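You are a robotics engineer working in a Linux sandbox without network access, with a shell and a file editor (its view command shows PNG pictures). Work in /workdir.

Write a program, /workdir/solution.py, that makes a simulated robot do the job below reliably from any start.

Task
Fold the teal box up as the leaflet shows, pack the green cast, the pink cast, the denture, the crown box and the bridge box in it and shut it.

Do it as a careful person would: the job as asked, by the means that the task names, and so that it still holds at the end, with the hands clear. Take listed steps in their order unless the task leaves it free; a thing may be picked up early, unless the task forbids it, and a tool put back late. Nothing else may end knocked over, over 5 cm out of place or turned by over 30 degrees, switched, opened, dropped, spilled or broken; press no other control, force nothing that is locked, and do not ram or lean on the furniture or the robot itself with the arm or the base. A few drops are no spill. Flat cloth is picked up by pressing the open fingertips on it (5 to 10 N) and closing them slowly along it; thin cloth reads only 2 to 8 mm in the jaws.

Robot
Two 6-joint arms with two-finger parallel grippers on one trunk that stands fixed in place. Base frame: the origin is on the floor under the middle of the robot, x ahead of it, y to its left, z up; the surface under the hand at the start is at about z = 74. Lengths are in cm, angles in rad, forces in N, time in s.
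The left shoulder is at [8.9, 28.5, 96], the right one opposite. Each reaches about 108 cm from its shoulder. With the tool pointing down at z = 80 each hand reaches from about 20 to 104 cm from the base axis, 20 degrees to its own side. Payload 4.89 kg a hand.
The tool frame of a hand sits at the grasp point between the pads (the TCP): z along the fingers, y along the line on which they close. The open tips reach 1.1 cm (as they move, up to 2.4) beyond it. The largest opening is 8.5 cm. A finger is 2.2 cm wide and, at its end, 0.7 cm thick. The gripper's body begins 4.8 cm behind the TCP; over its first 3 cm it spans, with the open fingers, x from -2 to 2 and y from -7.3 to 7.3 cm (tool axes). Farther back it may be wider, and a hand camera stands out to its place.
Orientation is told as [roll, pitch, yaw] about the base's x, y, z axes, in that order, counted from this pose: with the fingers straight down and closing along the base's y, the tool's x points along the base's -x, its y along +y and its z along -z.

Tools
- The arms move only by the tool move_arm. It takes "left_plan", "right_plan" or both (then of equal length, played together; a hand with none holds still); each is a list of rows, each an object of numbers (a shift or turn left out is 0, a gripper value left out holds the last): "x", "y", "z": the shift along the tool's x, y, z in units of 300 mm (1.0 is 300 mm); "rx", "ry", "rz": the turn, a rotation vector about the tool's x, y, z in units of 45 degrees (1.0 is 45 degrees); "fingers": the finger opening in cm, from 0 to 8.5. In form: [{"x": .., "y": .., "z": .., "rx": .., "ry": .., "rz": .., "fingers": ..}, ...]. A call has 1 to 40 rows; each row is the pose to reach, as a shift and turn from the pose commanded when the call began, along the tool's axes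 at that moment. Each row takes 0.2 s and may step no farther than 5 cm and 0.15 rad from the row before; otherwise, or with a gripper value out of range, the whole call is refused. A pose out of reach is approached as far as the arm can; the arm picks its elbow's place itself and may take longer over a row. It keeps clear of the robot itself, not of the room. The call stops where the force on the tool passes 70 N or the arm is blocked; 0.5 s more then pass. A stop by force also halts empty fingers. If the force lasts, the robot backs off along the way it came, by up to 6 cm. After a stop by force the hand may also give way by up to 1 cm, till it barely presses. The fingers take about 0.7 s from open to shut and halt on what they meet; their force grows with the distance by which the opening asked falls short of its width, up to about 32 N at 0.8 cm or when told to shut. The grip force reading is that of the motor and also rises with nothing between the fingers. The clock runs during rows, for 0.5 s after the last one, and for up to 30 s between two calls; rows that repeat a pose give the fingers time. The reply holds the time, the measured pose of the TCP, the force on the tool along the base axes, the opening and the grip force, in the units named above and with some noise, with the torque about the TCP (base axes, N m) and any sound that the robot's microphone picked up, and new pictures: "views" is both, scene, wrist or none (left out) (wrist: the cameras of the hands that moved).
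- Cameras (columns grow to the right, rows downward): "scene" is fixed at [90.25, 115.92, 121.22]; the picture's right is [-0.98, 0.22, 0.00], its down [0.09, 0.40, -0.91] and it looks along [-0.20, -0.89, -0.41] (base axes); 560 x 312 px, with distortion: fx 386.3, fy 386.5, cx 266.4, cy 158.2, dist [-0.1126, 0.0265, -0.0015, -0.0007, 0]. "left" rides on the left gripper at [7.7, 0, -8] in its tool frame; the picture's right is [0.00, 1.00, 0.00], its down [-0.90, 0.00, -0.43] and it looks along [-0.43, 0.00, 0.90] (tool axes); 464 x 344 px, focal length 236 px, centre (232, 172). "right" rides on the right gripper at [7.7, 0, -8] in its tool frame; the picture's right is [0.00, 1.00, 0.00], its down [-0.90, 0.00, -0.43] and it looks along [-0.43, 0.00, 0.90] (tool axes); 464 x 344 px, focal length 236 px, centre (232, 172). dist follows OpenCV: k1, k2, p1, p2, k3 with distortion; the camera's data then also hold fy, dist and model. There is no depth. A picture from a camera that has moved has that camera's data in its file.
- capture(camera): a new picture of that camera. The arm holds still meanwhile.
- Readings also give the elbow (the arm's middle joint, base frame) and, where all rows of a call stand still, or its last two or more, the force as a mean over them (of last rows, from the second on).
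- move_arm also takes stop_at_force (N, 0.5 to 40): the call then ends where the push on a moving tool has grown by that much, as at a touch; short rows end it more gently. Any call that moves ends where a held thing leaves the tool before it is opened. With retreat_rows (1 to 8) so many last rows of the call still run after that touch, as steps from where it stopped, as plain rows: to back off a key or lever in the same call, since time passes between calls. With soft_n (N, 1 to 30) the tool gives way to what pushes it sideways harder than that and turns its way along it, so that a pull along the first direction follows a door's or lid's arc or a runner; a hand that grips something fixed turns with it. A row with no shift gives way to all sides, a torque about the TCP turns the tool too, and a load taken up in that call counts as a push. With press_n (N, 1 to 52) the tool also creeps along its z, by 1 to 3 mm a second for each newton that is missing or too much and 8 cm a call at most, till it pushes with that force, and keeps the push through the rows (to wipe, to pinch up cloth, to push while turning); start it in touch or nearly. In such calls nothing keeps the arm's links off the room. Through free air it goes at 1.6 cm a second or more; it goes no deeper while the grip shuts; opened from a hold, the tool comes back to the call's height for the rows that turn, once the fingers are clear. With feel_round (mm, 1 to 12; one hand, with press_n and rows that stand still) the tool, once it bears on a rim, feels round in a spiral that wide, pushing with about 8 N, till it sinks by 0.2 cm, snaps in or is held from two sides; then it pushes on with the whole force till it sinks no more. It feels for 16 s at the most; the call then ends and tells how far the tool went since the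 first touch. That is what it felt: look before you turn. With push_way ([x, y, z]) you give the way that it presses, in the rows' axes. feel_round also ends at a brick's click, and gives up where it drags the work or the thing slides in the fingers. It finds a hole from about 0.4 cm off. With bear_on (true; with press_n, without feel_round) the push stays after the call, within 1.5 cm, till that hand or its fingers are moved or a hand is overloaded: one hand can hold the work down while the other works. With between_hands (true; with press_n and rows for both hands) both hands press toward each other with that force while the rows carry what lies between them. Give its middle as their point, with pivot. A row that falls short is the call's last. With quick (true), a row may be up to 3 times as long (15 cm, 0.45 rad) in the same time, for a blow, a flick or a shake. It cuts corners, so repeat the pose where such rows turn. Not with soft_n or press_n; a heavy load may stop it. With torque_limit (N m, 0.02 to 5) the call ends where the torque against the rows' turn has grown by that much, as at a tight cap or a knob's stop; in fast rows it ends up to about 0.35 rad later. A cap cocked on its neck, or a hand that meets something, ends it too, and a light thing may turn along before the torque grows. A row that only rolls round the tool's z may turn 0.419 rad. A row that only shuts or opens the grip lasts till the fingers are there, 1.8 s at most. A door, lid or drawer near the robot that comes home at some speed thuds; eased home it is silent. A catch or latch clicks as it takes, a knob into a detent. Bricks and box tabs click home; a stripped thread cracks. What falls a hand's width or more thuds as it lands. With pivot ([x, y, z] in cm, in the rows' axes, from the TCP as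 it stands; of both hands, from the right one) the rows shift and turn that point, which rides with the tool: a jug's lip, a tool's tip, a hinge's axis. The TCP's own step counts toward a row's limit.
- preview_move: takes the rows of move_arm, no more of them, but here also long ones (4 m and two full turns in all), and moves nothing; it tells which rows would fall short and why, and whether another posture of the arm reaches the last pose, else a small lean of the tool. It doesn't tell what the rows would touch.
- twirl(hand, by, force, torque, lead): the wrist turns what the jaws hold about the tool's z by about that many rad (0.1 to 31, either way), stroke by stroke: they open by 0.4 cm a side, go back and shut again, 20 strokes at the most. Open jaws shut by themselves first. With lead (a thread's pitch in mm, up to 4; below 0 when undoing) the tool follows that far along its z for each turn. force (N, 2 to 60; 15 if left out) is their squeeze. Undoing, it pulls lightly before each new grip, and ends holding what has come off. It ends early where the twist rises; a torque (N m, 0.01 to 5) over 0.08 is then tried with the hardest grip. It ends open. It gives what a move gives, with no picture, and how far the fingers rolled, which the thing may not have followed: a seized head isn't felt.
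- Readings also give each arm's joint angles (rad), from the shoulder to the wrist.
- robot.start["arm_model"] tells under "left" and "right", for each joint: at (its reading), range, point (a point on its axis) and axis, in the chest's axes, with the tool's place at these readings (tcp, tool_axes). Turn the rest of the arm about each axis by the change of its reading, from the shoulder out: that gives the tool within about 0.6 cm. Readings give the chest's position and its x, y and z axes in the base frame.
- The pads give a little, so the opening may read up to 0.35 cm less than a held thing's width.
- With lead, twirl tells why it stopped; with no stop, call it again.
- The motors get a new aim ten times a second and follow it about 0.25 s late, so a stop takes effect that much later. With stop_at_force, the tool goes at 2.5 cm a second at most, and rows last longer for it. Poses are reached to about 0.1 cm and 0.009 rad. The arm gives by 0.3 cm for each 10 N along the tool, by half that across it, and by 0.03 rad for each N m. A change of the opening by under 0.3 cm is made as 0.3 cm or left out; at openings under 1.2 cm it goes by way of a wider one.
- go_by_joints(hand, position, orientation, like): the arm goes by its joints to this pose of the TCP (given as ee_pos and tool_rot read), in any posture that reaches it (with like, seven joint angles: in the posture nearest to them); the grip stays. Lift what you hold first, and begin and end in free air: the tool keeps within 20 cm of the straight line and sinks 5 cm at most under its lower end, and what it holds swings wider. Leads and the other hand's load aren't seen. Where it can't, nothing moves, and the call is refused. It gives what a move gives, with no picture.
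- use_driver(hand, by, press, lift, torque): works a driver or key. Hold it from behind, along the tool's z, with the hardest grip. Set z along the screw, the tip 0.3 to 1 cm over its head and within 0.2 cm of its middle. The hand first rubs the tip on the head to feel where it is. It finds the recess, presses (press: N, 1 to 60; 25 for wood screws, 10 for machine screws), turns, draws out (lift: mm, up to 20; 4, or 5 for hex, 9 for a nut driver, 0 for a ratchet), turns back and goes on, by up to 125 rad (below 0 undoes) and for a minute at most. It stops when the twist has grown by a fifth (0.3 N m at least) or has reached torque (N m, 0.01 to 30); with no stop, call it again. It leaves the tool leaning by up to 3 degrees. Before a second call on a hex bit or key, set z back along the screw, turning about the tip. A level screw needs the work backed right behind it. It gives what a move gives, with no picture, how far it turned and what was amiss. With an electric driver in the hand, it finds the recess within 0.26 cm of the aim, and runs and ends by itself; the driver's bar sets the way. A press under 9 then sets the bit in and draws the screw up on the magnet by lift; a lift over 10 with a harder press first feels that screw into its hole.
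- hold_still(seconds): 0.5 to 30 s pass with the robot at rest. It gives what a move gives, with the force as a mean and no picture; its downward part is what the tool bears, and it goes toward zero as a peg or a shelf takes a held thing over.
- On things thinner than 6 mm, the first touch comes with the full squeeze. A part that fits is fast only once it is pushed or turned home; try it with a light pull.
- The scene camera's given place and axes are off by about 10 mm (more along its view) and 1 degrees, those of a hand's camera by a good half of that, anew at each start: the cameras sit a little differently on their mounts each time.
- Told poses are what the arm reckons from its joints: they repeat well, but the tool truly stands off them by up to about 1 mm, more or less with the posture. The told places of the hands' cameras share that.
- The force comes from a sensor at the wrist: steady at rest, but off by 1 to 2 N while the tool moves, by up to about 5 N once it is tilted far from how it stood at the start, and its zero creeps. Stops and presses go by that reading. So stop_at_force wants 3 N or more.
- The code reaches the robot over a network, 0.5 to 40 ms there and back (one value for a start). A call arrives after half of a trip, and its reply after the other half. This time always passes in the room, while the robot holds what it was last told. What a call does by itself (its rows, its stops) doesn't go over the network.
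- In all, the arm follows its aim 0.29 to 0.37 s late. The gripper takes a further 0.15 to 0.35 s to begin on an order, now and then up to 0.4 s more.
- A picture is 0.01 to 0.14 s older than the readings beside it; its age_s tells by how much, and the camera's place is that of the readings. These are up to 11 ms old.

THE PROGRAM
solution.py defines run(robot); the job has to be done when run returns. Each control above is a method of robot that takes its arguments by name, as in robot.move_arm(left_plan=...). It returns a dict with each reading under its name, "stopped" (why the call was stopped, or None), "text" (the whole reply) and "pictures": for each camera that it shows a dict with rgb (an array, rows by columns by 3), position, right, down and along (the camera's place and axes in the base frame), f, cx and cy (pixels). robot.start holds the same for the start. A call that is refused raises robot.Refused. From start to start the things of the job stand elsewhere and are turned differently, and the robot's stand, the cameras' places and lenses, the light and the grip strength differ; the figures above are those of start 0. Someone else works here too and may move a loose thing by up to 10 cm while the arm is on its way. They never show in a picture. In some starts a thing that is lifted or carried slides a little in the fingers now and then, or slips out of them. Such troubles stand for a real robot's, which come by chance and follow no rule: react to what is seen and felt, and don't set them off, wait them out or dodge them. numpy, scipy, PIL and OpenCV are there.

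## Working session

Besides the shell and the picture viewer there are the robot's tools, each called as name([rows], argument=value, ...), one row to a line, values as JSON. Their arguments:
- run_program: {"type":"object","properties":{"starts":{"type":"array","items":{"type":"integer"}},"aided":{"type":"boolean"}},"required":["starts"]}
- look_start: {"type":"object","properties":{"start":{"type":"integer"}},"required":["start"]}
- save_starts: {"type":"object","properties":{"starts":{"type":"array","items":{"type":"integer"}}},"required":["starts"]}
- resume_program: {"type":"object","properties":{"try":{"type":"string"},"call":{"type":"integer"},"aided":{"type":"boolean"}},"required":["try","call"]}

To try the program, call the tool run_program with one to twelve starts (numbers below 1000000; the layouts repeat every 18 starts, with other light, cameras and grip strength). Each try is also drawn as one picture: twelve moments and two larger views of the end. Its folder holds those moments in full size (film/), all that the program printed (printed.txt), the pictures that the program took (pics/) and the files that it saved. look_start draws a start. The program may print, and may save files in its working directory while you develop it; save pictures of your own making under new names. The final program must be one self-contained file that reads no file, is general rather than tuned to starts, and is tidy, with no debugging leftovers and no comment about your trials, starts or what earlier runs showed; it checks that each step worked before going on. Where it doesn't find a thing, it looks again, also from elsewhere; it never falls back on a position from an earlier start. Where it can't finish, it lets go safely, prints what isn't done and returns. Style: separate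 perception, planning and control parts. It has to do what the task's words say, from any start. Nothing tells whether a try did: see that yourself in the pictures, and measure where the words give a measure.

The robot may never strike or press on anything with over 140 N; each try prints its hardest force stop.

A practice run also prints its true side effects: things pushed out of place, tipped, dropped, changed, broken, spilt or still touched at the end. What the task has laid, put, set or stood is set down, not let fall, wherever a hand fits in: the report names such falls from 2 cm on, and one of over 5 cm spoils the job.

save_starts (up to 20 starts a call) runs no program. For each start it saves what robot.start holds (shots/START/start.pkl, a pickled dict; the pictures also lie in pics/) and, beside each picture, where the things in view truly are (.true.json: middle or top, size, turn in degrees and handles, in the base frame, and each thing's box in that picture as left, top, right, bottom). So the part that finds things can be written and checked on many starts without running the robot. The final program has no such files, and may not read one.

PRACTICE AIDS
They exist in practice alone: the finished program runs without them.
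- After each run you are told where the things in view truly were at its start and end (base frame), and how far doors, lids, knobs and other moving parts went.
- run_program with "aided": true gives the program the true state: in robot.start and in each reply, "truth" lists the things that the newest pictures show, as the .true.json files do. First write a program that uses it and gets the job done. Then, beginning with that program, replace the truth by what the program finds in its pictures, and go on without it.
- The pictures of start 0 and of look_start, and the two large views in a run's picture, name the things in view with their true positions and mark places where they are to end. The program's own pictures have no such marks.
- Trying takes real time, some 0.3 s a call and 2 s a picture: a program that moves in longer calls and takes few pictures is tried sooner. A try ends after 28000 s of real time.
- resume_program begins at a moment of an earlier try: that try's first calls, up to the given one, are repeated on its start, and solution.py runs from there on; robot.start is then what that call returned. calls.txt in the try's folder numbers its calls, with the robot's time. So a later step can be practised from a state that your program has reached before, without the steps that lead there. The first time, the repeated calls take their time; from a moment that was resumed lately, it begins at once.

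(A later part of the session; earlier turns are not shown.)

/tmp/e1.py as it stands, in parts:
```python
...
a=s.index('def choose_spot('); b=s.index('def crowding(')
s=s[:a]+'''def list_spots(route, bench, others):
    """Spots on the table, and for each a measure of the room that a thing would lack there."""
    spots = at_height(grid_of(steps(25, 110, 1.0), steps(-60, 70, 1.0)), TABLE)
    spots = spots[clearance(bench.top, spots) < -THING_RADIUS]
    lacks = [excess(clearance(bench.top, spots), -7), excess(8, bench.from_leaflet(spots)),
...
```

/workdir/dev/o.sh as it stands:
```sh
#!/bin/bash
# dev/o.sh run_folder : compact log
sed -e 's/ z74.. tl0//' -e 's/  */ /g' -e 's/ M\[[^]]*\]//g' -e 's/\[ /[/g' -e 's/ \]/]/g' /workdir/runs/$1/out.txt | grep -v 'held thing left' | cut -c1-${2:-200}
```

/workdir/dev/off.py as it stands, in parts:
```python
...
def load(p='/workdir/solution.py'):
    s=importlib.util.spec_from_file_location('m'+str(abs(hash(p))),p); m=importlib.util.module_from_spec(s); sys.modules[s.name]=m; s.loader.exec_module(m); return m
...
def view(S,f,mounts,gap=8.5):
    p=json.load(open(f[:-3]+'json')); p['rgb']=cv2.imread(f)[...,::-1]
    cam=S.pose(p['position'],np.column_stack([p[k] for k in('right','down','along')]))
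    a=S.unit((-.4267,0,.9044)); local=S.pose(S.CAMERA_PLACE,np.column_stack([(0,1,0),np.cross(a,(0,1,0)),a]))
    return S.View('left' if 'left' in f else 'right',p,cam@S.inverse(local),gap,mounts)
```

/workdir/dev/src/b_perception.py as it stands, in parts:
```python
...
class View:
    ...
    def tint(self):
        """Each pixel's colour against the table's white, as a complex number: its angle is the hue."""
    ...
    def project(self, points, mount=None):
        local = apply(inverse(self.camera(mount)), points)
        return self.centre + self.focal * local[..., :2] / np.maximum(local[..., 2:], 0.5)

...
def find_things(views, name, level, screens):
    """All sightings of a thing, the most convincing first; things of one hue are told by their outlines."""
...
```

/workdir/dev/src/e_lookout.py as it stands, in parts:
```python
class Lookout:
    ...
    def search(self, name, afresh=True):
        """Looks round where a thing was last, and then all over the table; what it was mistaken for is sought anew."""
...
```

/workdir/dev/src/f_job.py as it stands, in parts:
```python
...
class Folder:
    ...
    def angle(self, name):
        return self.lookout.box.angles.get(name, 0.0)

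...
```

```bash
cd /workdir; ls runs/072_start238/pics | grep png | awk -F_ '$1>365 && $1<400'; ls runs/072_start238 runs/072_start238/film; dev/o.sh 072_start172 140 | grep -v HEARD | sed -n 1,75p
```

```text
368_left.png
369_right.png
373_right.png
378_right.png
383_right.png
385_right.png
393_right.png
395_right.png
397_right.png
runs/072_start238:
calls.txt
film
film.png
log.pkl
marks.jsonl
out.txt
pics
printed.txt
solution.py

runs/072_start238/film:
00_0s.png
01_41s.png
02_69s.png
03_109s.png
04_137s.png
05_197s.png
06_256s.png
07_360s.png
08_450s.png
09_620s.png
10_725s.png
11_829s.png
[23 t=39] calib box 76.0,34.3,-14.8 err -0.01,-0.03,0.0 | true | seen 
 mounts [-0.27 -0.34 0.01 -0.14 -0.11 -0.77] [0.87 0.18 0.93 0.13 -0.15 -0.08]
[23 t=39] spot green cast 10v true 106.1,68.1,74.0,134 tilt 0 err 0.22,0.25,-0 m0.40
[23 t=39] spot pink cast 10v true 107.3,48.9,74.0,-176 tilt 0 err 0.54,0.46,-7 m0.30
[23 t=39] spot denture 10v true 67.4,-4.4,74.0,-79 tilt 0 err -0.22,-0.07,2 m0.29
[23 t=39] spot crown box 10v true 46.0,8.7,74.0,37 tilt 0 err 0.00,0.04,-1 m0.13
[23 t=39] spot bridge box 10v true 53.0,3.4,74.0,97 tilt 0 err -0.01,0.01,-1 m0.17
[25 t=49] spot crown box 1v true 46.0,8.7,74.0,37 tilt 0 err 0.02,-0.02,0 m0.08
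[28 t=55] taken r gap 4.19 intool [0.01 0.04 2.24] yaw 180 tilt 0
[29 t=61] carried r gap 4.19 intool [0.08 0.03 2.29] yaw 180 tilt 0
[30 t=62] down -0.02
[33 t=66] spot crown box 1v true 84.0,-19.9,74.0,-60 tilt 0 err -0.04,-0.07,2 m0.08
[35 t=73] spot bridge box 1v true 53.0,3.4,74.0,97 tilt 0 err 0.04,-0.05,-1 m0.08
[38 t=79] taken r gap 3.81 intool [-0.01 0.03 2.25] yaw -180 tilt 0
[39 t=83] carried r gap 3.81 intool [0.05 0.12 2.27] yaw 180 tilt 0
[40 t=85] down 0.00
[43 t=88] spot bridge box 1v true 71.9,-32.0,74.0,30 tilt 0 err -0.04,-0.03,2 m0.10
[45 t=93] spot denture 1v true 67.4,-4.4,74.0,-79 tilt 0 err 0.05,-0.02,1 m0.06
[48 t=99] taken r gap 5.52 intool [-0.02 0.07 1.6] yaw -0 tilt 0
[49 t=105] carried r gap 5.49 intool [0.16 0.07 2.] yaw -0 tilt 9
[50 t=106] down 0.88
[53 t=110] spot denture 1v true 73.0,-20.9,74.0,120 tilt 0 err 0.01,-0.03,-2 m0.04
 expected [76. 34.3 -14.8] ['left'] [56 t=117] blank box 76.0,34.3,-14.8 err -0.16,-0.10,-0.0 | true | seen 
 expected [46.5 6.2 -14.8] ['left'] [62 t=132] blank box 51.2,10.1,-18.7 err -0.15,-0.03,0.1 | true | seen 
 expected [51. 10.1 -18.7] ['left', 'right'] [65 t=137] blank box 51.2,10.1,-18.7 err 0.05,-0.03,0.0 | true | seen 
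 expected [46.5 6.3 -14.2] ['left', 'right'] [72 t=148] blank box 46.9,6.7,-15.0 err -0.07,-0.07,0.0 | true | seen 
 expected [46.8 6.7 -15.] ['left', 'right'] [75 t=149] blank box 46.9,6.7,-15.0 err 0.03,0.13,0.0 | true | seen 
 expected [42.8 10.4 -63.7] ['left', 'right'] [82 t=160] blank box 43.7,9.3,-49.2 err -0.10,-0.10,0.0 | true | seen 
 expected [43.6 9.3 -49.2] ['left', 'right'] [85 t=163] blank box 43.7,9.3,-49.2 err -0.03,-0.01,-0.0 | true | seen 
 expected [42.8 10.3 -63.9] ['left', 'right'] [92 t=174] blank box 42.9,10.2,-61.3 err -0.05,-0.09,-0.0 | true | seen 
 expected [42.8 10.2 -61.4] ['left', 'right'] [95 t=175] blank box 42.9,10.2,-61.3 err 0.01,-0.06,0.0 | true | seen 
 expected [52.8 13.3 -59.9] ['left', 'right'] [102 t=186] blank box 52.2,13.1,-59.7 err -0.03,-0.06,0.1 | true | seen 
[106 t=200] spot pink cast 1v true 107.3,48.9,74.0,-176 tilt 0 NOT FOUND
[108 t=206] spot pink cast 1v true 107.3,48.9,74.0,-176 tilt 0 NOT FOUND
[110 t=209] spot pink cast 1v true 107.3,48.9,74.0,-176 tilt 0 NOT FOUND
[112 t=214] spot pink cast 1v true 107.3,48.9,74.0,-176 tilt 0 NOT FOUND
[119 t=225] spot pink cast 3v true 107.3,48.9,74.0,-176 tilt 0 NOT FOUND
[126 t=235] spot pink cast 3v true 107.3,48.9,74.0,-176 tilt 0 NOT FOUND
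[133 t=245] spot pink cast 3v true 107.3,48.9,74.0,-176 tilt 0 err 0.38,0.38,-2 m0.32
[136 t=256] spot pink cast 1v true 107.3,48.9,74.0,-176 tilt 0 NOT FOUND
[138 t=263] spot pink cast 1v true 107.3,48.9,74.0,-176 tilt 0 NOT FOUND
[140 t=266] spot pink cast 1v true 107.3,48.9,74.0,-176 tilt 0 NOT FOUND
[142 t=271] spot pink cast 1v true 107.3,48.9,74.0,-176 tilt 0 NOT FOUND
[149 t=282] spot pink cast 3v true 107.3,48.9,74.0,-176 tilt 0 NOT FOUND
[156 t=293] spot pink cast 3v true 107.3,48.9,74.0,-176 tilt 0 err -0.43,-0.13,0 m0.16
[158 t=301] spot pink cast 1v true 107.3,48.9,74.0,-176 tilt 0 NOT FOUND
[160 t=307] spot pink cast 1v true 107.3,48.9,74.0,-176 tilt 0 NOT FOUND
[162 t=311] spot pink cast 1v true 107.3,48.9,74.0,-176 tilt 0 NOT FOUND
[164 t=315] spot pink cast 1v true 107.3,48.9,74.0,-176 tilt 0 NOT FOUND
[171 t=326] spot pink cast 3v true 107.3,48.9,74.0,-176 tilt 0 NOT FOUND
[178 t=336] spot pink cast 3v true 107.3,48.9,74.0,-176 tilt 0 NOT FOUND
[185 t=347] spot pink cast 3v true 107.3,48.9,74.0,-176 tilt 0 err 0.28,0.26,-6 m0.28
[188 t=357] spot pink cast 1v true 107.3,48.9,74.0,-176 tilt 0 NOT FOUND
[190 t=364] spot pink cast 1v true 107.3,48.9,74.0,-176 tilt 0 NOT FOUND
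[192 t=367] spot pink cast 1v true 107.3,48.9,74.0,-176 tilt 0 NOT FOUND
[194 t=372] spot pink cast 1v true 107.3,48.9,74.0,-176 tilt 0 NOT FOUND
[201 t=382] spot pink cast 3v true 107.3,48.9,74.0,-176 tilt 0 NOT FOUND
[208 t=392] spot pink cast 3v true 107.3,48.9,74.0,-176 tilt 0 err -0.50,-0.15,0 m0.20
[210 t=400] spot pink cast 1v true 107.3,48.9,74.0,-176 tilt 0 NOT FOUND
[212 t=407] spot pink cast 1v true 107.3,48.9,74.0,-176 tilt 0 NOT FOUND
[214 t=410] spot pink cast 1v true 107.3,48.9,74.0,-176 tilt 0 NOT FOUND
[216 t=415] spot pink cast 1v true 107.3,48.9,74.0,-176 tilt 0 NOT FOUND
[223 t=426] spot pink cast 3v true 107.3,48.9,74.0,-176 tilt 0 NOT FOUND
[230 t=436] spot pink cast 3v true 107.3,48.9,74.0,-176 tilt 0 err 0.15,-0.59,-112 m0.18
[232 t=444] spot pink cast 1v true 107.3,48.9,74.0,-176 tilt 0 NOT FOUND
[234 t=450] spot pink cast 1v true 107.3,48.9,74.0,-176 tilt 0 NOT FOUND
[236 t=454] spot pink cast 1v true 107.3,48.9,74.0,-176 tilt 0 NOT FOUND
[238 t=458] spot pink cast 1v true 107.3,48.9,74.0,-176 tilt 0 NOT FOUND
[245 t=469] spot pink cast 3v true 107.3,48.9,74.0,-176 tilt 0 NOT FOUND
[252 t=479] spot pink cast 3v true 107.3,48.9,74.0,-176 tilt 0 NOT FOUND
[259 t=490] spot pink cast 3v true 107.3,48.9,74.0,-176 tilt 0 err 0.42,0.52,-7 m0.35
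[262 t=500] spot pink cast 1v true 107.3,48.9,74.0,-176 tilt 0 NOT FOUND
[264 t=507] spot pink cast 1v true 107.3,48.9,74.0,-176 tilt 0 NOT FOUND
[266 t=510] spot pink cast 1v true 107.3,48.9,74.0,-176 tilt 0 NOT FOUND
[268 t=515] spot pink cast 1v true 107.3,48.9,74.0,-176 tilt 0 NOT FOUND
```

```bash
cd /workdir; cat dev/off.py; ls runs/072_start172/pics | grep png | sed -n 20,50p | tr '\n' ' '
```

```text
"""offline helpers: load a build, make Views from the pics of an unaided run"""
import importlib.util,sys,glob,os,json,cv2,numpy as np
def load(p='/workdir/solution.py'):
    s=importlib.util.spec_from_file_location('m'+str(abs(hash(p))),p); m=importlib.util.module_from_spec(s); sys.modules[s.name]=m; s.loader.exec_module(m); return m
def pics(run):
    return sorted((f for f in glob.glob(f'/workdir/runs/{run}/pics/*.png') if 'scene' not in f),key=lambda f:int(os.path.basename(f).split('_')[0]))
def view(S,f,mounts,gap=8.5):
    p=json.load(open(f[:-3]+'json')); p['rgb']=cv2.imread(f)[...,::-1]
    cam=S.pose(p['position'],np.column_stack([p[k] for k in('right','down','along')]))
    a=S.unit((-.4267,0,.9044)); local=S.pose(S.CAMERA_PLACE,np.column_stack([(0,1,0),np.cross(a,(0,1,0)),a]))
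    return S.View('left' if 'left' in f else 'right',p,cam@S.inverse(local),gap,mounts)
073_left.png 081_left.png 084_left.png 085_right.png 092_left.png 093_right.png 095_left.png 096_right.png 103_left.png 104_right.png 107_left.png 108_right.png 115_left.png 116_right.png 118_left.png 119_right.png 126_left.png 127_right.png 132_left.png 134_left.png 137_left.png 139_left.png 143_right.png 145_right.png 147_right.png 150_left.png 153_left.png 155_left.png 158_right.png 160_right.png 163_right.png 
```

```bash
cd /workdir/dev; mkdir -p v; cat > x1.py <<'E'
from off import *
S=load()
M={h:np.zeros(6) for h in S.SIDE}
rows=[]
for n in ('132_left','134_left','137_left'):
    f=f'/workdir/runs/072_start172/pics/{n}.png'
    v=view(S,f,M)
    raw=cv2.imread(f)
    t=v.tint
    hsv=np.dstack([(np.angle(t,deg=True)%360)/2,np.clip(np.abs(t)*800,0,255),np.full(t.shape,255)]).astype(np.uint8)
    rows.append(np.hstack([raw,np.clip(v.rgb[...,::-1],0,255).astype(np.uint8),cv2.cvtColor(hsv,cv2.COLOR_HSV2BGR)]))
    p=v.project(np.array([107.3,48.9,75.5])).round().astype(int)
    print(n,p,raw[p[1]-3:p[1]+4,p[0]-3:p[0]+4,::-1].mean((0,1)),raw[p[1]-60,p[0]-60,::-1],np.abs(t[p[1],p[0]]),np.angle(t[p[1],p[0]],deg=True))
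cv2.imwrite('v/a.png',np.vstack(rows))
E
python3 x1.py
```

```text
132_left [234 158] [254.69 180.86 135.33] [254 208 164] 0.047906376 106.73768
134_left [230 103] [254.9  183.51 137.41] [254 194 153] 0.06596407 132.02242
137_left [230  99] [254.88 179.94 134.8 ] [255 203 159] 0.07089744 134.94469
```

View /workdir/dev/v/a.png

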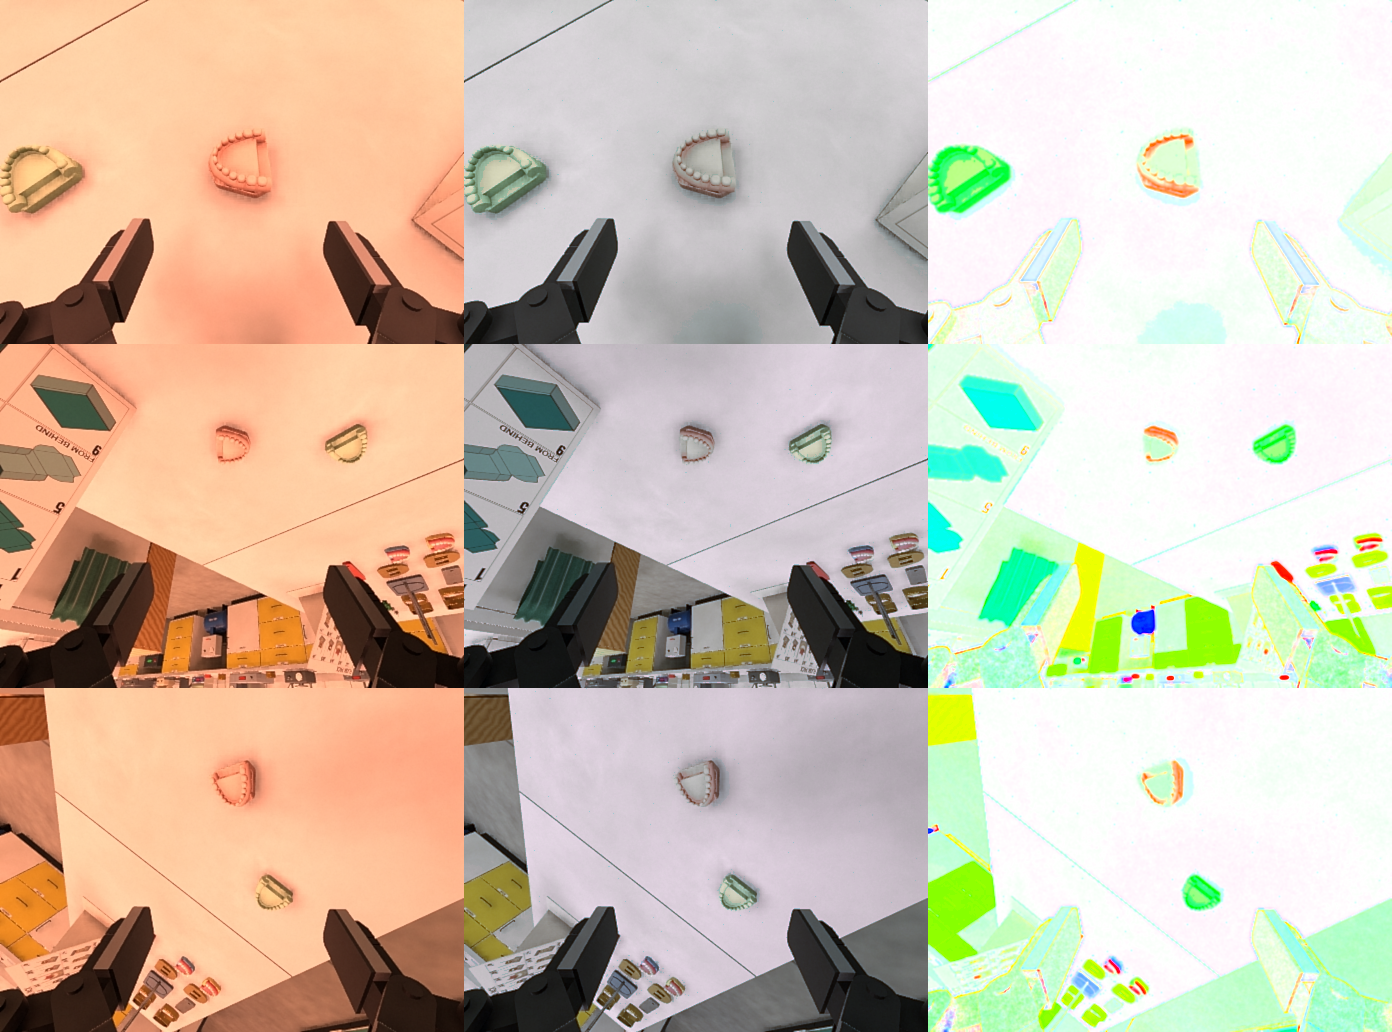

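```bash
cd /workdir/dev; cat w10.py; cat ed.py; cat > x2.py <<'E'
from off import *
S=load()
M={h:np.zeros(6) for h in S.SIDE}
for n in ('132_left','134_left','137_left','139_left'):
    f=f'/workdir/runs/072_start172/pics/{n}.png'
    v=view(S,f,M)
    p=v.project(np.array([107.3,48.9,75.5])).round().astype(int)
    t=v.tint[p[1]-40:p[1]+40,p[0]-40:p[0]+40]
    c=t[np.abs(t)>0.11]
    print(n,len(c),np.percentile(np.angle(c,deg=True),[10,25,50,75,90]).round(),np.angle(t.sum(),deg=True).round(),np.angle(c.sum(),deg=True).round(), S.find_things([v],'pink cast',74,[]))
E
python3 x2.py
```

```text
"""python3 dev/w10.py 'GLOB' old.py : single-view thing perception and box fit, old build vs new"""
from off import *
import pickle
from multiprocessing import Pool
B=[load(sys.argv[2]),load()]
def recs(d):
    with open(d+'/log.pkl','rb') as f:
        while True:
            try: yield pickle.load(f)
            except EOFError: return
def one(d):
    out=[]
    for r in recs(d):
        if r['tag']=='spot':
            h,p,tool,gap,T=r['views'][0]; t=T.get(r['name'])
            if not t: continue
            row=[]
            for S in B:
                v=S.View(h,p,tool,gap,r['mounts']); box=S.Box(**r['box']); lv=t['foot_top_z'][0]
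                c=[x for x in S.find_things([v],r['name'],lv,S.raised_shapes(box)) if np.hypot(x.x-t['centre'][0],x.y-t['centre'][1])<3]
                row+=[np.hypot(c[0].x-t['centre'][0],c[0].y-t['centre'][1]),abs(S.wrap(c[0].yaw-t['yaw'],S.KINDS[r['name']].symmetry)),c[0].misfit] if c else [np.nan]*3
            out.append((r['name'],row))
        elif r['tag']=='look' and 'true' in r:
            row=[]; x,y,yaw,A=r['true']
            for S in B:
                V=[S.View(h,p,tool,gap,r['mounts']) for h,p,tool,gap,T in r['views']]
                b=S.fit_box(V,S.Box(**r['box']),tuple(r['ranges'] or ()))
                row+=[np.hypot(b.x-x,b.y-y),abs(S.wrap(b.yaw-yaw)),S.mismatch(V,b)]
            out.append(('box',row))
    return out
if __name__=='__main__':
    with Pool(8) as P: R=sum(P.map(one,sorted(glob.glob('/workdir/runs/'+sys.argv[1]))),[])
    for n in [*B[0].KINDS,'box']:
        A=np.array([r for k,r in R if k==n]); print(f'{n:11}',len(A),'missed',np.isnan(A[:,[0,3]]).sum(0),'mean',np.round(np.nanmean(A,0),3),'max',np.round(np.nanmax(A,0),2))
def sub(p,a,b):
    import glob
    p=glob.glob('/workdir/dev/src/'+p+'*.py')[0] if len(p)==1 else '/workdir/dev/'+p
    s=open(p).read(); assert s.count(a)==1,(p,a,s.count(a)); open(p,'w').write(s.replace(a,b))
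132_left 1020 [21. 23. 26. 30. 35.] 56.0 26.0 [Thing(name='pink cast', x=np.float64(109.28014473315422), y=np.float64(48.60787158422718), z=74, yaw=np.float64(109.5), misfit=np.float64(0.9234306212043841))]
134_left 418 [20. 23. 27. 31. 36.] 56.0 27.0 [Thing(name='pink cast', x=np.float64(135.1079158116188), y=np.float64(108.15050964820615), z=74, yaw=np.float64(115.5), misfit=np.float64(0.7157161606274943)), Thing(name='pink cast', x=np.float64(105.72484059695857), y=np.float64(48.924717787798535), z=74, yaw=np.float64(43.5), misfit=np.float64(0.8804328945083303))]
137_left 498 [23. 25. 29. 33. 40.] 75.0 30.0 [Thing(name='pink cast', x=np.float64(134.14409998946914), y=np.float64(107.51631431717408), z=74, yaw=np.float64(120.0), misfit=np.float64(0.8218692920914786))]
139_left 612 [21. 24. 27. 31. 34.] 55.0 27.0 [Thing(name='pink cast', x=np.float64(105.81261551910966), y=np.float64(49.26028006595922), z=74, yaw=np.float64(244.5), misfit=np.float64(0.8423573780161517)), Thing(name='pink cast', x=np.float64(110.4355461558831), y=np.float64(48.664199653438565), z=74, yaw=np.float64(109.5), misfit=np.float64(0.9052476616717635))]
```

```bash
cd /workdir/dev; cat go.py; cat build.py; cat v5.py; ls; 
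```

```text
"""python3 dev/go.py [run_folder tag] [k=v ...] [extra.py]: dev build, optionally resuming at a mark"""
import sys,json,subprocess
a=[x for x in sys.argv[1:] if '=' not in x and not x.endswith('.py')]; t=''
if a:
    st=[m for m in map(json.loads,open(f'/workdir/runs/{a[0]}/marks.jsonl')) if m['tag']==a[1]][-1]; t+=f'STATE={st!r}\n'; print('resume runs/'+a[0],'call',st['n'])
for x in sys.argv[1:]:
    if '=' in x: k,v=x.split('='); t+=f'CFG[{k!r}]={v!r}\n'
open('/workdir/dev/_tail.py','w').write(t+'\n')
subprocess.run(['python3','/workdir/dev/build.py','aid.py','h.py','_tail.py']+[x for x in sys.argv[1:] if x.endswith('.py')])
"""python3 dev/build.py [tail files...]: concatenates dev/src/*.py (+ tails) into solution.py"""
import sys,glob
parts=[open(f).read().rstrip('\n') for f in sorted(glob.glob('/workdir/dev/src/*.py'))+['/workdir/dev/'+t for t in sys.argv[1:]]]
s='\n\n\n'.join(parts)+'\n'
compile(s,'solution.py','exec')
open('/workdir/solution.py','w').write(s)
print(len(s.splitlines()),'lines')
# drop practice: the first carry of each thing into the box lets go near the wall
import random
def main(job,tag):
    C=job.carrier; H=job.hands; L=job.lookout; old=C.carry; done=set(); follow=H.follow
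    def carry(name,tr):
        if name in done or not is_inside(L.things[name].moved(tr.leave@inverse(tr.take)),L.box) or name not in CFG.get('who',name): return old(name,tr)
        done.add(name); d=random.uniform(*map(float,CFG.get('d','-2,2').split(',')))
        def cut(ways,step=FAST,**o):
            H.follow=follow; way=ways['right']; off=inverse(tr.take)@L.things[name].frame
            P=[blend(a[0],b[0],s) for a,b in zip(way,way[1:]) for s in np.arange(0,1,.05)]
            q=np.array([(inverse(L.box.frame)@p@off)[:2,3] for p in P]); out=np.max(np.abs(q)-(9.5,7.8),axis=1); k=int(np.argmax(out<d)) if out.min()<d else len(P)-1
            follow({'right':way[:k//20+1]+[(P[k],None)]},step,**o); H.set_gap('right',H.opening('right')+1.5); H.wait(1); H.set_gap('right',0.0); H.picture('right')
            t=things(H.robot.last).get(name); print('DROP',name,f'd {d:.1f} at',q[k],'->',t and (apply(inverse(L.box.frame),t['centre']),t['tilt'])); return False
        H.follow=cut; return old(name,tr)
    C.carry=carry
    S=stages(job); names=[n for n,_ in S]
    for n,f in S[names.index(tag)+1 if tag else 0:names.index('flap')+1]: f(); mark(job,n)
    for name in KINDS:
        try: C.pack(name)
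        except Failure as e: print('Trouble PACK',name,e); job.stop_safely()
        mark(job,'p'+name[:2])
_tail.py
aid.py
benches.pkl
blobs.pkl
build.py
cams.pkl
cams.py
chk1.py
chk2.py
chk3.py
chk4.py
chk5.py
chk6.py
chk7.py
drift.py
e1.py
e2.py
e3.py
e4.py
e5.py
e6.py
e7.py
ed.py
endpics.py
f.sh
fold.py
fold2.py
go.py
h.py
kin.py
layout.py
lib.py
lib0.py
map.npy
map2.py
mg.py
mosaic.py
mounts.pkl
o.sh
off.py
p2.py
p3.py
pack.py
q1.py
q2.py
q3.py
q4.py
q5.py
q6.py
q7.py
q8.py
q9.py
r1.py
r2.py
r3.py
r4.py
r5.py
r6.py
r7.py
r8.py
r9.py
rect.py
s1.py
s2.py
s3.py
slides.py
solution_v1.py
solution_v2.py
src
src_old1
src_old2
src_old3
src_old4
t1.py
t10.py
t11.py
t12.py
t13.py
t2.py
t3.py
t4.py
t5.py
t6.py
t7.py
t8.py
t9.py
tabs.py
u1.py
u2.py
u3.py
v
v1.py
v2.py
v3.py
v4.py
v5.py
v6.py
w1.py
w10.py
w2.py
w3.py
w4.py
w5.py
w6.py
w7.py
w8.py
w9.py
x1.py
x2.py
zoom.py
```

```bash
cd /workdir/dev; cat src/d_control.py; cat src/g_run.py
```

```text
# ======================================================================================
# Control
# ======================================================================================

TOOL_DOWN = np.diag([-1.0, 1.0, -1.0])
FAST, CARRYING, SLOW, GENTLE = 4.5, 3.0, 1.5, 0.6
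MOST_ROWS = 40
GIVE = 0.03


class Hands:
    """Moves the two hands through absolute waypoints: (pose, finger gap), either may be None."""

    def __init__(self, robot):
        self.robot = robot
        self.reply, self.clicks = robot.start, 0
        self.aim = {hand: self.where(hand) for hand in SIDE}
        self.gap = {hand: min(self.opening(hand), WIDE_OPEN) for hand in SIDE}

    def where(self, hand):
        rotation = Rotation.from_euler("xyz", self.reply[f"{hand}_tool_rot"]).as_matrix()
        return pose(self.reply[f"{hand}_ee_pos"], rotation @ TOOL_DOWN)

    def force(self, hand):
        return np.array(self.reply[f"{hand}_force"], float)

    def opening(self, hand):
        return float(self.reply[f"{hand}_finger_gap"])

    def _sample(self, ways, step):
        """Cuts the hands' ways into rows that reach their n-th waypoints together."""
        rows = {hand: [] for hand in ways}
        now = {hand: (self.aim[hand], self.gap[hand]) for hand in ways}
        turn_step = min(0.14, 0.14 * step)
        for index in range(max(len(way) for way in ways.values())):
            goals, count = {}, 1
            for hand, way in ways.items():
                goal, gap = way[min(index, len(way) - 1)]
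                goal = now[hand][0] if goal is None else goal
                goals[hand] = (goal, now[hand][1] if gap is None else gap)
                count = max(count, np.linalg.norm((goal - now[hand][0])[:3, 3]) / step,
                            np.linalg.norm(turn_between(now[hand][0], goal)) / turn_step)
            count = int(np.ceil(count - 1e-6))
            for hand, (goal, gap) in goals.items():
                rows[hand] += [(blend(now[hand][0], goal, k / count), gap) for k in range(1, count + 1)]
            now = goals
        return rows

    def _plan(self, hand, rows):
        plan = []
        for goal, gap in rows:
            change = inverse(self.aim[hand]) @ goal
            values = [*change[:3, 3] / 30, *turn_between(np.eye(4), change) / (np.pi / 4), gap]
            plan.append(dict(zip(("x", "y", "z", "rx", "ry", "rz", "fingers"), map(float, values))))
        return plan

    def _call(self, rows, **options):
        plans = {f"{hand}_plan": self._plan(hand, part) for hand, part in rows.items()}
        self.reply = self.robot.move_arm(**plans, **options)
        self.clicks += str(self.reply.get("heard")).count("click")
        for hand, part in rows.items():
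            self.aim[hand], self.gap[hand] = part[-1]

    def _settle(self, hand, free):
        """Keeps the record of the commanded pose true; tells whether the hand arrived."""
        actual = self.where(hand)
        off = np.linalg.norm((actual - self.aim[hand])[:3, 3])
        askew = np.linalg.norm(turn_between(actual, self.aim[hand]))
        arrived = off < 2.0 and askew < 0.08 and not self.reply["stopped"]
        if not arrived:
            self.aim[hand] = actual
        elif free:
            self.aim[hand] = blend(self.aim[hand], actual, 1.0 if off > 0.15 or askew > 0.012 else 0.3)
        return arrived

    def follow(self, ways, step=FAST, free=True, carrying=False, **options):
        """Runs the ways of one or both hands; tells whether they got to their ends."""
        rows = self._sample(ways, step)
        while all(rows.values()):
            self._call({hand: part[:MOST_ROWS] for hand, part in rows.items()}, **options)
            parted = re.search(r"row (\d+).*left the tool", self.reply["stopped"] or "")
            last = all(len(part) <= MOST_ROWS for part in rows.values())
            arrived = all([self._settle(hand, free and last) for hand in rows])
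            if parted and not carrying:
                done = int(parted.group(1)) - 1
                rows = self._sample({hand: part[done:] for hand, part in rows.items()}, step)
            elif arrived:
                rows = {hand: part[MOST_ROWS:] for hand, part in rows.items()}
            else:
                return False
        return True

    def move(self, hand, way, step=FAST, free=True, **options):
        if not self.follow({hand: way}, step, free, **options):
            raise Failure(f"the {hand} hand did not get through ({self.reply['stopped']})")

    def move_both(self, ways, step=FAST, free=True):
        if not self.follow(ways, step, free):
            raise Failure(f"the hands did not get through ({self.reply['stopped']})")

    def work(self, hand, way, step=SLOW):
        """A move in touch with the work."""
        self.move(hand, way, step, free=False)

    def creep(self, ways, newtons=8.0):
        """Moves slowly and stops at a touch; tells whether the way was free."""
        return self.follow(ways, SLOW, free=False, stop_at_force=newtons)

    def travel(self, hand, goal, gap=None):
        self.move(hand, plan_travel(hand, self.aim[hand], goal, gap))

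    def lift(self, hand, height):
        self.move(hand, [(shifted(self.aim[hand], height * Z), None)])

    def set_gap(self, hand, gap):
        self.work(hand, [(None, gap)] * 5)

    def press(self, hand, newtons, **options):
        """Presses straight down with a set force."""
        down = self.aim[hand][:3, :3].T @ -Z
        self._call({hand: [(self.aim[hand], self.gap[hand])] * 5},
                   press_n=newtons, push_way=[float(v) for v in down], **options)
        if self.reply["stopped"]:
            self.aim[hand] = self.where(hand)
            raise Failure(f"the {hand} hand could not press ({self.reply['stopped']})")
        sunk = self.where(hand)[2, 3] - GIVE * self.force(hand)[2] - self.aim[hand][2, 3]
        self.aim[hand] = shifted(self.aim[hand], sunk * Z)

    def drag(self, ways, newtons):
        """Runs ways while the fingertips press down with a set force."""
        down = self.aim[next(iter(ways))][:3, :3].T @ -Z
        self.follow(ways, SLOW, free=False, press_n=newtons, push_way=[float(v) for v in down])
        self.aim.update({hand: shifted(self.where(hand), -GIVE * newtons * Z) for hand in ways})

    def release(self):
        """Both hands loosen their grip and back away along their fingers."""
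        for hand in SIDE:
            here = (self.where(hand), min(self.opening(hand) + 1.5, WIDE_OPEN))
            self.follow({hand: [here] * 4 + [backed_off(here, 6)]}, SLOW)

    def wait(self, seconds):
        self.reply = self.robot.hold_still(seconds=seconds)

    def picture(self, camera):
        return self.robot.capture(camera=camera)["pictures"][camera]
def run(robot):
    job = Job(robot)
    to_do = {"making room": job.make_room, "folding the box": job.folder.fold, "packing": job.pack,
             "shutting the box": job.folder.shut}
    try:
        for name, step in list(to_do.items()):
            step()
            del to_do[name]
        print("The box is folded, packed and shut.")
    except (Failure, robot.Refused, ValueError) as trouble:
        print(f"Stopped: {trouble}.")
        print(f"Not done: {', '.join(to_do)}. Not packed: {', '.join(job.unpacked()) or 'nothing'}.")
        job.stop_safely()
```

```bash
cd /workdir/dev; cat h.py; cat aid.py; sed -n '/^class Job/,$p' src/f_job.py; sed -n 28,126p src/c_planning.py
```

```text
# ---- dev harness: logs perception against the truth, saves views ----
import os,time,traceback
LOG=[]; CFG=dict(box_truth=False,verbose=False)
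def truth_thing(T,name):
    t=T.get(name); return None if t is None else Thing(name,*t['centre'][:2],t['foot_top_z'][0],t['yaw'])
def save(tag,views,**k):
    with open('log.pkl','ab') as f: pickle.dump(dict(tag=tag,views=[v.raw for v in views],mounts={h:m.copy() for h,m in views[0].mounts.items()} if views else None,**k),f)
def stamp(s): return f"[{s.hands.robot.n} t={s.hands.reply.get('time_s',0):.0f}]"
def angs(a): return ' '.join(f'{SH[n]}={a[n]:.0f}' for n in SH if abs(a.get(n,0))>.6)
class DevLookout(Lookout):
    def view(s,hand):
        p=s.hands.picture(hand); T=things(s.hands.robot.last); s.hands.robot.T.update(T)
        v=View(hand,p,s.hands.where(hand),s.hands.opening(hand),s.mounts)
        v.raw=(hand,{k:p[k] for k in('rgb','position','right','down','along','f','cx','cy')},s.hands.where(hand),s.hands.opening(hand),T); return v
    def boxerr(s,tag,views,**k):
        T={}
        for v in views: T.update(v.raw[4])
        if 'teal box' not in T: print(stamp(s),tag,'box',np.round([s.box.x,s.box.y,s.box.yaw],1),angs(s.box.angles)); save(tag,views,box=vars(s.box),**k); return
        F=true_box({'truth':list(T.values())}); d=inverse(F)@s.box.frame; A=dict(s.hands.robot.ang)
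        print(stamp(s),tag,f'box {F[0,3]:.1f},{F[1,3]:.1f},{yaw_of(F):.1f} err {d[0,3]:.2f},{d[1,3]:.2f},{yaw_of(d):.1f}','| true',angs(A),'| seen',angs({n:s.box.angles[n] for n in k.get('ranges') or ()}))
        save(tag,views,box=vars(s.box),true=(F[0,3],F[1,3],yaw_of(F),A),**k)
        if CFG['box_truth'] and tag=='look': s.box=Box(F[0,3],F[1,3],yaw_of(F),{n:a for n,a in A.items() if abs(a)>1.5 or n in s.box.angles})
    def calibrate(s,views):
        super().calibrate(views); s.boxerr('calib',views); print('   mounts',*s.mounts.values())
    def follow_blank(s,hands,expected):
        s.kept=[]; old=s.view; s.view=lambda h:(s.kept.append(old(h)),s.kept[-1])[1]
        super().follow_blank(hands,expected); del s.view; print('   expected',np.round([expected.x,expected.y,expected.yaw],1),list(hands),end=' '); s.boxerr('blank',s.kept)
    def look_at_box(s,ranges=None):
        before=vars(s.box); s.kept=[]; old=s.view; s.view=lambda h:(s.kept.append(old(h)),s.kept[-1])[1]
        try: super().look_at_box(ranges)
        finally: del s.view; s.boxerr('look',s.kept[-2:],ranges=ranges,before=before); print(f'    mm {mismatch(s.kept[-2:],s.box):.2f} {len(s.kept)}v') if len(s.kept)>2 or mismatch(s.kept,s.box)>.06 else 0
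    def has_box_stayed(s,view):
        m=mismatch([view],s.box); save('stayed',[view],box=vars(s.box))
        if m>.1: print(f'    stayed mm {m:.2f}')
        return super().has_box_stayed(view)
    def spot(s,name,views,afresh=False):
        ok=super().spot(name,views,afresh); T={}
        for v in views: T.update(v.raw[4])
        t=truth_thing(T,name); o=f'{stamp(s)} spot {name} {len(views)}v'
        if t: o+=f" true {t.x:.1f},{t.y:.1f},{t.z:.1f},{t.yaw:.0f} tilt {T[name]['tilt']}"
        if ok:
            f=s.things[name]; o+=(f' err {f.x-t.x:.2f},{f.y-t.y:.2f},{wrap(f.yaw-t.yaw,KINDS[name].symmetry):.0f}' if t else f' at {f.x:.1f},{f.y:.1f},{f.yaw:.0f}')+f' m{f.misfit:.2f}'
            if is_inside(f,s.box): d=inverse(packed_frame(name,s.box))@(t or f).frame; o+=f' inbox {d[0,3]:.2f},{d[1,3]:.2f},{wrap(yaw_of(d),KINDS[name].symmetry):.0f} mis {misplacement(f,s.box):.2f}'
        else: o+=' NOT FOUND'
        print(o)
        if len(views)==1: save('spot',views,name=name,box=vars(s.box))
        return ok
class DevCarrier(Carrier):
    def inhand(s,tag,name,tr,pic):
        if pic: save(tag,[s.lookout.view(tr.hand)],name=name)
        T=things(s.hands.robot.last); o=f'{stamp(s)}   {tag} {tr.hand[0]} gap {s.hands.opening(tr.hand):.2f}'
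        if name in T: o+=f" intool {np.round(apply(inverse(s.hands.where(tr.hand)),T[name]['centre']),2)} yaw {wrap(T[name]['yaw']-yaw_of(s.hands.where(tr.hand))):.0f} tilt {T[name]['tilt']}"
        print(o)
    def carry(s,name,tr):
        s.inhand('taken',name,tr,False); ok=super().carry(name,tr); s.inhand('carried' if ok else 'LOST',name,tr,not ok); return ok
    def take(s,tr):
        ok=super().take(tr)
        if not ok: print(stamp(s),'TAKE FAILED',s.hands.opening(tr.hand),np.round((s.hands.where(tr.hand)-tr.take)[:3,3],2))
        return ok
    def set_down(s,tr):
        d=super().set_down(tr); print(stamp(s),f'  down {d:.2f}'); return d
class DevFolder(Folder):
    def work(s,step=SLOW,**ways):
        super().work(step,**ways)
        if CFG['verbose']: rep(s.hands,s.lookout.box.frame,'     w',list(ways))
def dev_job(robot,n=0,state=None):
    robot=Counted(robot,n); robot.T={}
    job=Job(robot); job.lookout=DevLookout(job.hands); job.carrier=DevCarrier(job.hands,job.lookout); job.folder=DevFolder(job.hands,job.lookout)
    if state:
        L=job.lookout; L.mounts.update({h:np.array(m) for h,m in state['mounts'].items()}); L.box=Box(**state['box']); L.bench=Bench(*map(np.array,state['bench'])); L.things={t['name']:Thing(**t) for t in state['things']}
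        job.hands.aim={h:np.array(a) for h,a in state['aim'].items()}; job.hands.gap=dict(state['gap']); job.hands.clicks=state['clicks']; robot.ang=dict(state['ang'])
    return job
def mark(job,tag):
    import json
    L=job.lookout; H=job.hands
    st=dict(n=H.robot.n,tag=tag,mounts={h:m.tolist() for h,m in L.mounts.items()},box=vars(L.box),bench=[L.bench.top.tolist(),None if L.bench.leaflet is None else L.bench.leaflet.tolist()],things=[vars(t) for t in L.things.values()],aim={h:a.tolist() for h,a in H.aim.items()},gap=H.gap,clicks=H.clicks,ang=H.robot.ang)
    with open('marks.jsonl','a') as f: f.write(json.dumps(st,default=float)+'\n')
    print(stamp(job),'==== MARK',tag,time.strftime('%H:%M:%S'))

import contextlib,sys
def run(robot):
    with open('out.txt','w',buffering=1) as f, contextlib.redirect_stdout(f):
        st=globals().get('STATE'); job=dev_job(robot,st['n'] if st else 0,st)
        try: main(job,st['tag'] if st else None)
        except Exception: traceback.print_exc(file=f)
def stages(job):
    F=job.folder
    def ready(): job.lookout.calibrate([job.lookout.view(h) for h in SIDE])
    return [('room',job.make_room),('ready',ready),('sides',lambda:[F.fold_side(h) for h in('right','left')]),('ears',lambda:[F.fold_ear(h,'front') for h in('right','left')]),
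      ('raised',F.raise_front),('front',F.roll_front),('backears',lambda:[F.fold_ear(h,'back') for h in('right','left')]),('wings',F.fold_wings),('flap',F.fold_flap),
      ('packed',lambda:job.pack()),('shut',F.shut)]
def main(job,tag):
    S=stages(job); names=[n for n,_ in S]
    for n,f in S[names.index(tag)+1 if tag else 0:names.index(CFG.get('last','shut'))+1]: f(); mark(job,n)
# ---- dev aids ----
import pickle
np.set_printoptions(suppress=True,linewidth=220,precision=2)
SH={'left side':'LS','right side':'RS','left front ear':'LFE','right front ear':'RFE','left back ear':'LBE','right back ear':'RBE','front wall':'FW','wall top':'WT','inner wall':'IW','back wall':'BW','lid':'LID','flap':'FLAP','left wing':'LW','right wing':'RW'}
def tname(n): return 'teal box '+{'flap':'lid flap','left wing':'left lid wing','right wing':'right lid wing'}.get(n,n)
def things(r):
    t=r.get('truth') or []
    if isinstance(t,dict): t=t.get('things',t)
    return {x['name']:x for x in t}
class Counted:
    def __init__(s,robot,n=0): s.r=robot; s.n=n; s.start=robot.start; s.Refused=robot.Refused; s.last=robot.start; s.ang={}; s.at={}
    def __getattr__(s,k):
        f=getattr(s.r,k)
        def g(**a):
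            r=f(**a); s.n+=1
            if k!='preview_move':
                s.last=r; T=things(r)
                s.ang.update({n:T[tname(n)]['now'] for n in SH if tname(n) in T})
                for n in list(KINDS)+['teal box']:
                    if n not in T: continue
                    p=np.array(T[n]['centre'],float); q=s.at.get(n); s.at[n]=p
                    near=min([np.linalg.norm(np.array(r[h+'_ee_pos'])-p) for h in SIDE if h+'_ee_pos' in r] or [99])
                    if q is not None and np.linalg.norm(p-q)>1 and near>(15 if n=='teal box' else 4.5) and s.ang.get('lid',0)<10: print('   MOVED',s.n,n,q,p,'tilt',T[n]['tilt'],f'hand {near:.0f}')
                if r.get('heard'): print('   HEARD',s.n,r['heard'])
                if r.get('stopped') and 'as much as was asked' not in r['stopped']: print('   STOPPED',s.n,r['stopped'][:110])
            return r
        return g
def true_box(r):
    T=things(r); b=T['teal box']; ang={n:T[tname(n)]['now'] for n in SH if tname(n) in T}
    P=[((0,0,.15),b['centre'])]
    for n in ang:
        p=PANELS[n]; q=p.parent; ok=True
        while q!='floor':
            ok&=q in ang; q=PANELS[q].parent
        if ok and 'wing' not in n: P.append((apply(panel_pose(p.parent,ang),vec(*p.crease,.15)),T[tname(n)]['pivot']))
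    A=np.array([a for a,_ in P],float); B=np.array([a for _,a in P],float)
    s=least_squares(lambda v:np.r_[(apply(flat_pose(v[0],v[1],74,v[2]),A)-B)[:,:2].ravel(),.1*wrap(v[2]-b['yaw'])],[*b['centre'][:2],b['yaw']])
    return flat_pose(s.x[0],s.x[1],74,s.x[2])
def rep(H,box,tag,hands=('left','right'),names=None):
    r=H.robot.last; T=things(r); o=f"[{H.robot.n}] {tag} t={H.reply.get('time_s',0):.0f}"
    if 'teal box' in T:
        d=inverse(box)@true_box(r); o+=f" box {d[0,3]:.2f},{d[1,3]:.2f},{yaw_of(d):.1f} z{T['teal box']['centre'][2]} tl{T['teal box']['tilt']}"
    for h in hands:
        t=apply(inverse(box)@H.where(h),(0,0,tip_reach(min(8.5,H.opening(h)))))
        o+=f" |{h[0]} {np.round(t,2)} F{np.round(box[:3,:3].T@H.force(h),1)} M{np.round(box[:3,:3].T@np.array(H.reply[h+'_moment'])*100)} g{H.opening(h):.2f}"
    o+=' | '+' '.join(f"{SH[n]}={T[tname(n)]['now']:.0f}" for n in (names or SH) if tname(n) in T and (names or abs(T[tname(n)]['now'])>.6))
    print(o)
def raised(w,dz): return (shifted(w[0],dz*Z),w[1])
class Job:
    """The steps of the job in their order."""

    def __init__(self, robot):
        self.hands = Hands(robot)
        self.lookout = Lookout(self.hands)
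        self.carrier = Carrier(self.hands, self.lookout)
        self.folder = Folder(self.hands, self.lookout)

    def make_room(self):
        """Brings the blank to where both hands reach it, and the things to its right."""
        lookout, slider = self.lookout, Slider(self.hands, self.lookout)
        lookout.survey()
        goal = choose_work_place(lookout.bench)
        route = plan_blank_route(lookout.box, goal, lookout.bench)
        for _ in range(3):
            self.set_aside(route, lambda thing: is_in_the_way(thing, route))
            for place in route[1:]:
                slider.slide(place, 1.5 if place is goal else 4.0)
            self.set_aside([goal], lambda thing: is_in_the_way(thing, [goal]) or not is_at_hand(thing, goal))
            lookout.find_box_again()
            if is_near(lookout.box.frame, goal.frame):
                return
            route = [lookout.box, goal]
        raise Failure("the blank does not stay at the work place")

    def set_aside(self, route, misplaced):
        for _ in range(3 * len(KINDS)):
            things = [thing for thing in self.lookout.things.values() if misplaced(thing)]
            if not things:
                return
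            nearest = min(things, key=lambda thing: min(stretch(hand, thing.place) for hand in SIDE))
            if not self.carrier.park(nearest.name, route):
                raise Failure(f"the {nearest.name} could not be set aside")
        raise Failure("there is no room to fold the box")

    def unpacked(self):
        things, box = self.lookout.things, self.lookout.box
        return [name for name in KINDS if name not in things or not is_inside(things[name], box)]

    def pack(self):
        for _ in range(2 * len(KINDS)):
            if not self.unpacked():
                return
            self.carrier.pack(self.unpacked()[0])
        raise Failure("the things do not stay in the box")

    def stop_safely(self):
        """Sets down what a hand still carries and takes the hands away."""
        for hand in SIDE:
            if self.carrier.is_loaded(hand):
                self.hands.creep({hand: [(shifted(self.hands.aim[hand], -25 * Z), None)]}, 3.5)
        self.hands.release()
        for hand in SIDE:
            aim = self.hands.aim[hand]
            self.hands.follow({hand: [(shifted(aim, excess(TRAVEL_HEIGHT, aim[2, 3]) * Z), None)]}, SLOW)
# ---- Getting about ----

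UPRIGHT_REACH = 87.0
TRAVEL_HEIGHT = TABLE + 27
TWIST_RANGE = {"left": (-153, 182), "right": (-181, 150)}


def homeward(hand, point):
    return (ARM_BASE[hand] - point) * (1, 1, 0)


def stretch(hand, point):
    return np.linalg.norm(homeward(hand, point), axis=-1)


def hand_for(point):
    """The right hand if it reaches a point with its fingers upright, else the nearer hand."""
    return "right" if stretch("right", point) < UPRIGHT_REACH else min(SIDE, key=lambda hand: stretch(hand, point))


def posture(hand, tool):
    """A tool pose as seven numbers: its place, its tilt and its twist, both counted from home.

    The tilt is a rotation vector; the twist is zero when the camera is on the side of the arm's base.
    """
    axes = turn(Z, -bearing(homeward(hand, tool[:3, 3]))) @ tool[:3, :3]
    axis = np.cross(-Z, axes[:, 2])
    tilt = axis / max(np.linalg.norm(axis), 1e-9) * np.arctan2(np.linalg.norm(axis), -axes[2, 2])
    middle = np.mean(TWIST_RANGE[hand])
    twist = wrap(bearing(rotation_of(-tilt) @ axes[:, 0]) - middle) + middle
    return np.concatenate([tool[:3, 3], tilt, [twist]])


def tool_from_posture(hand, values):
    place, tilt, twist = values[:3], values[3:6], values[6]
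    return pose(place, turn(Z, bearing(homeward(hand, place))) @ rotation_of(tilt) @ tool_axes(heading(twist)))


def twist_room(hand, tool):
    """How far the wrist is from the nearer end of its turn."""
    (least, most), twist = TWIST_RANGE[hand], posture(hand, tool)[6]
    return min(twist - least, most - twist)


def plan_swing(hand, start, goal, gap=None):
    """A straight way on which the wrist turns the way round that its joint allows."""
    a, b = posture(hand, start), posture(hand, goal)
    return [(tool_from_posture(hand, a + share * (b - a)), gap)
            for share in steps(0, 1, 1 / (1 + abs(b - a)[6] // 50))[1:]]


def plan_travel(hand, start, goal, gap=None):
    """A way to a pose that passes over whatever stands on the table."""
    def lifted(tool):
        home, rise = homeward(hand, tool[:3, 3]), excess(TRAVEL_HEIGHT, tool[2, 3])
        return shifted(tool, rise * Z + unit(home) * min(rise, excess(np.linalg.norm(home), 80)))

    if np.linalg.norm((goal - start)[:2, 3]) < 12 and np.linalg.norm(turn_between(start, goal)) < 0.5:
        return [(goal, gap)]
    return [(lifted(start), None)] + plan_swing(hand, lifted(start), lifted(goal), gap) + [(goal, gap)]


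def plan_view(hand, target, distance, twist=0.0, lean=0.0):
    """The tool pose from which the hand's camera sees a point, clear of the fingers."""
    home = unit(homeward(hand, target))
    axes = tool_axes(turn(Z, twist) @ home, lean, home)
    return tool_at(target, axes, CAMERA_PLACE + distance * vec(-0.15, 0, 0.99))


def plan_scan(hand, aside=0.0):
    """Views of the part of the table that lies before a hand; another aside gives other views."""
    looks = {"right": ((42, -5, 52, -35, 0), (66, -22, 50, -15, 5), (92, -5, 58, -15, 32)),
             "left": ((58, 25, 52, 15, 0), (85, 35, 50, 0, 12), (106, 55, 50, 0, 32))}[hand]
    return [plan_view(hand, vec(x - 4 * abs(aside), y + 10 * aside, TABLE), distance, twist + 50 * aside, lean)
            for x, y, distance, twist, lean in looks]


def plan_blank_views(hand, blank):
    """Two views of the whole blank, with the camera turned about."""
    middle = apply(blank.frame, (0, 5, 0))
    lean = np.interp(stretch(hand, middle), (60, 85, 110), (0, 22, 42))
    return [plan_view(hand, middle, 48, twist, lean) for twist in (-80, 70)]


def plan_inside_view(tool, box):
    """The camera above the box's middle, where no wall hides anything; the tool is not turned."""
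    return tool_at(apply(box.frame, (0, -1, 0)), tool_axes(tool[:3, 0] * (1, 1, 0)), CAMERA_PLACE + (-5.8, 0, 28))


def plan_rest(hand):
    return pose((40, -SIDE[hand] * 52, TABLE + 38), tool_axes(-X))


def plan_standby(hand, lid_up=False):
    """Above and beside the box, with all of it in the camera's view."""
    x, y, z = (14, 7, 32) if lid_up else (17, 2, 25)
    return pose((SIDE[hand] * x, y, z), tool_axes(SIDE[hand] * X)), WIDE_OPEN
```

```bash
cd /workdir; cat runs/05[78]_*/out.txt runs/06*/out.txt runs/072*/out.txt 2>/dev/null | grep ' 1v ' | grep -v inbox | grep -v 'NOT FOUND' | python3 -c "
import sys,re,collections,numpy as np
D=collections.defaultdict(list)
for l in sys.stdin:
    m=re.search(r'spot (.*) 1v true.* tilt (\d+) err.* m(\S+)',l)
    if m:
        t=int(m[2]); D[m[1],'flat' if t<10 else 'down' if t>170 else 'edge'].append(float(m[3]))
for k in sorted(D): a=np.array(D[k]); print(k,len(a),np.percentile(a,[0,10,50,90,99,100]).round(2),(a>.25).sum())
"; sed -n 106,114p dev/src/a_geometry.py; cp -r dev/src dev/src_old5
```

```text
('bridge box', 'edge') 32 [0.29 0.35 0.38 0.39 0.39 0.39] 32
('bridge box', 'flat') 143 [0.08 0.09 0.1  0.11 0.12 0.13] 0
('crown box', 'down') 2 [0.08 0.08 0.09 0.1  0.1  0.1 ] 0
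('crown box', 'edge') 4 [0.3  0.3  0.37 0.45 0.46 0.46] 4
('crown box', 'flat') 129 [0.06 0.08 0.08 0.09 0.1  0.11] 0
('denture', 'down') 6 [0.06 0.06 0.07 0.08 0.08 0.08] 0
('denture', 'flat') 136 [0.04 0.05 0.06 0.08 0.14 0.18] 0
('green cast', 'down') 2 [0.16 0.16 0.17 0.18 0.18 0.18] 0
('green cast', 'flat') 229 [0.04 0.06 0.07 0.08 0.08 0.08] 0
('pink cast', 'down') 4 [0.11 0.12 0.17 0.18 0.18 0.18] 0
('pink cast', 'edge') 31 [0.36 0.37 0.48 0.49 0.56 0.58] 31
('pink cast', 'flat') 259 [0.03 0.06 0.07 0.08 0.17 0.18] 0
def turn_between(a, b):
    """The rotation vector (rad, outer axes) that takes pose a's axes to pose b's."""
    return Rotation.from_matrix(b[:3, :3] @ a[:3, :3].T).as_rotvec()


def is_near(a, b):
    return np.linalg.norm((a - b)[:3, 3]) < 2.5 and np.linalg.norm(turn_between(a, b)) < 0.2
```

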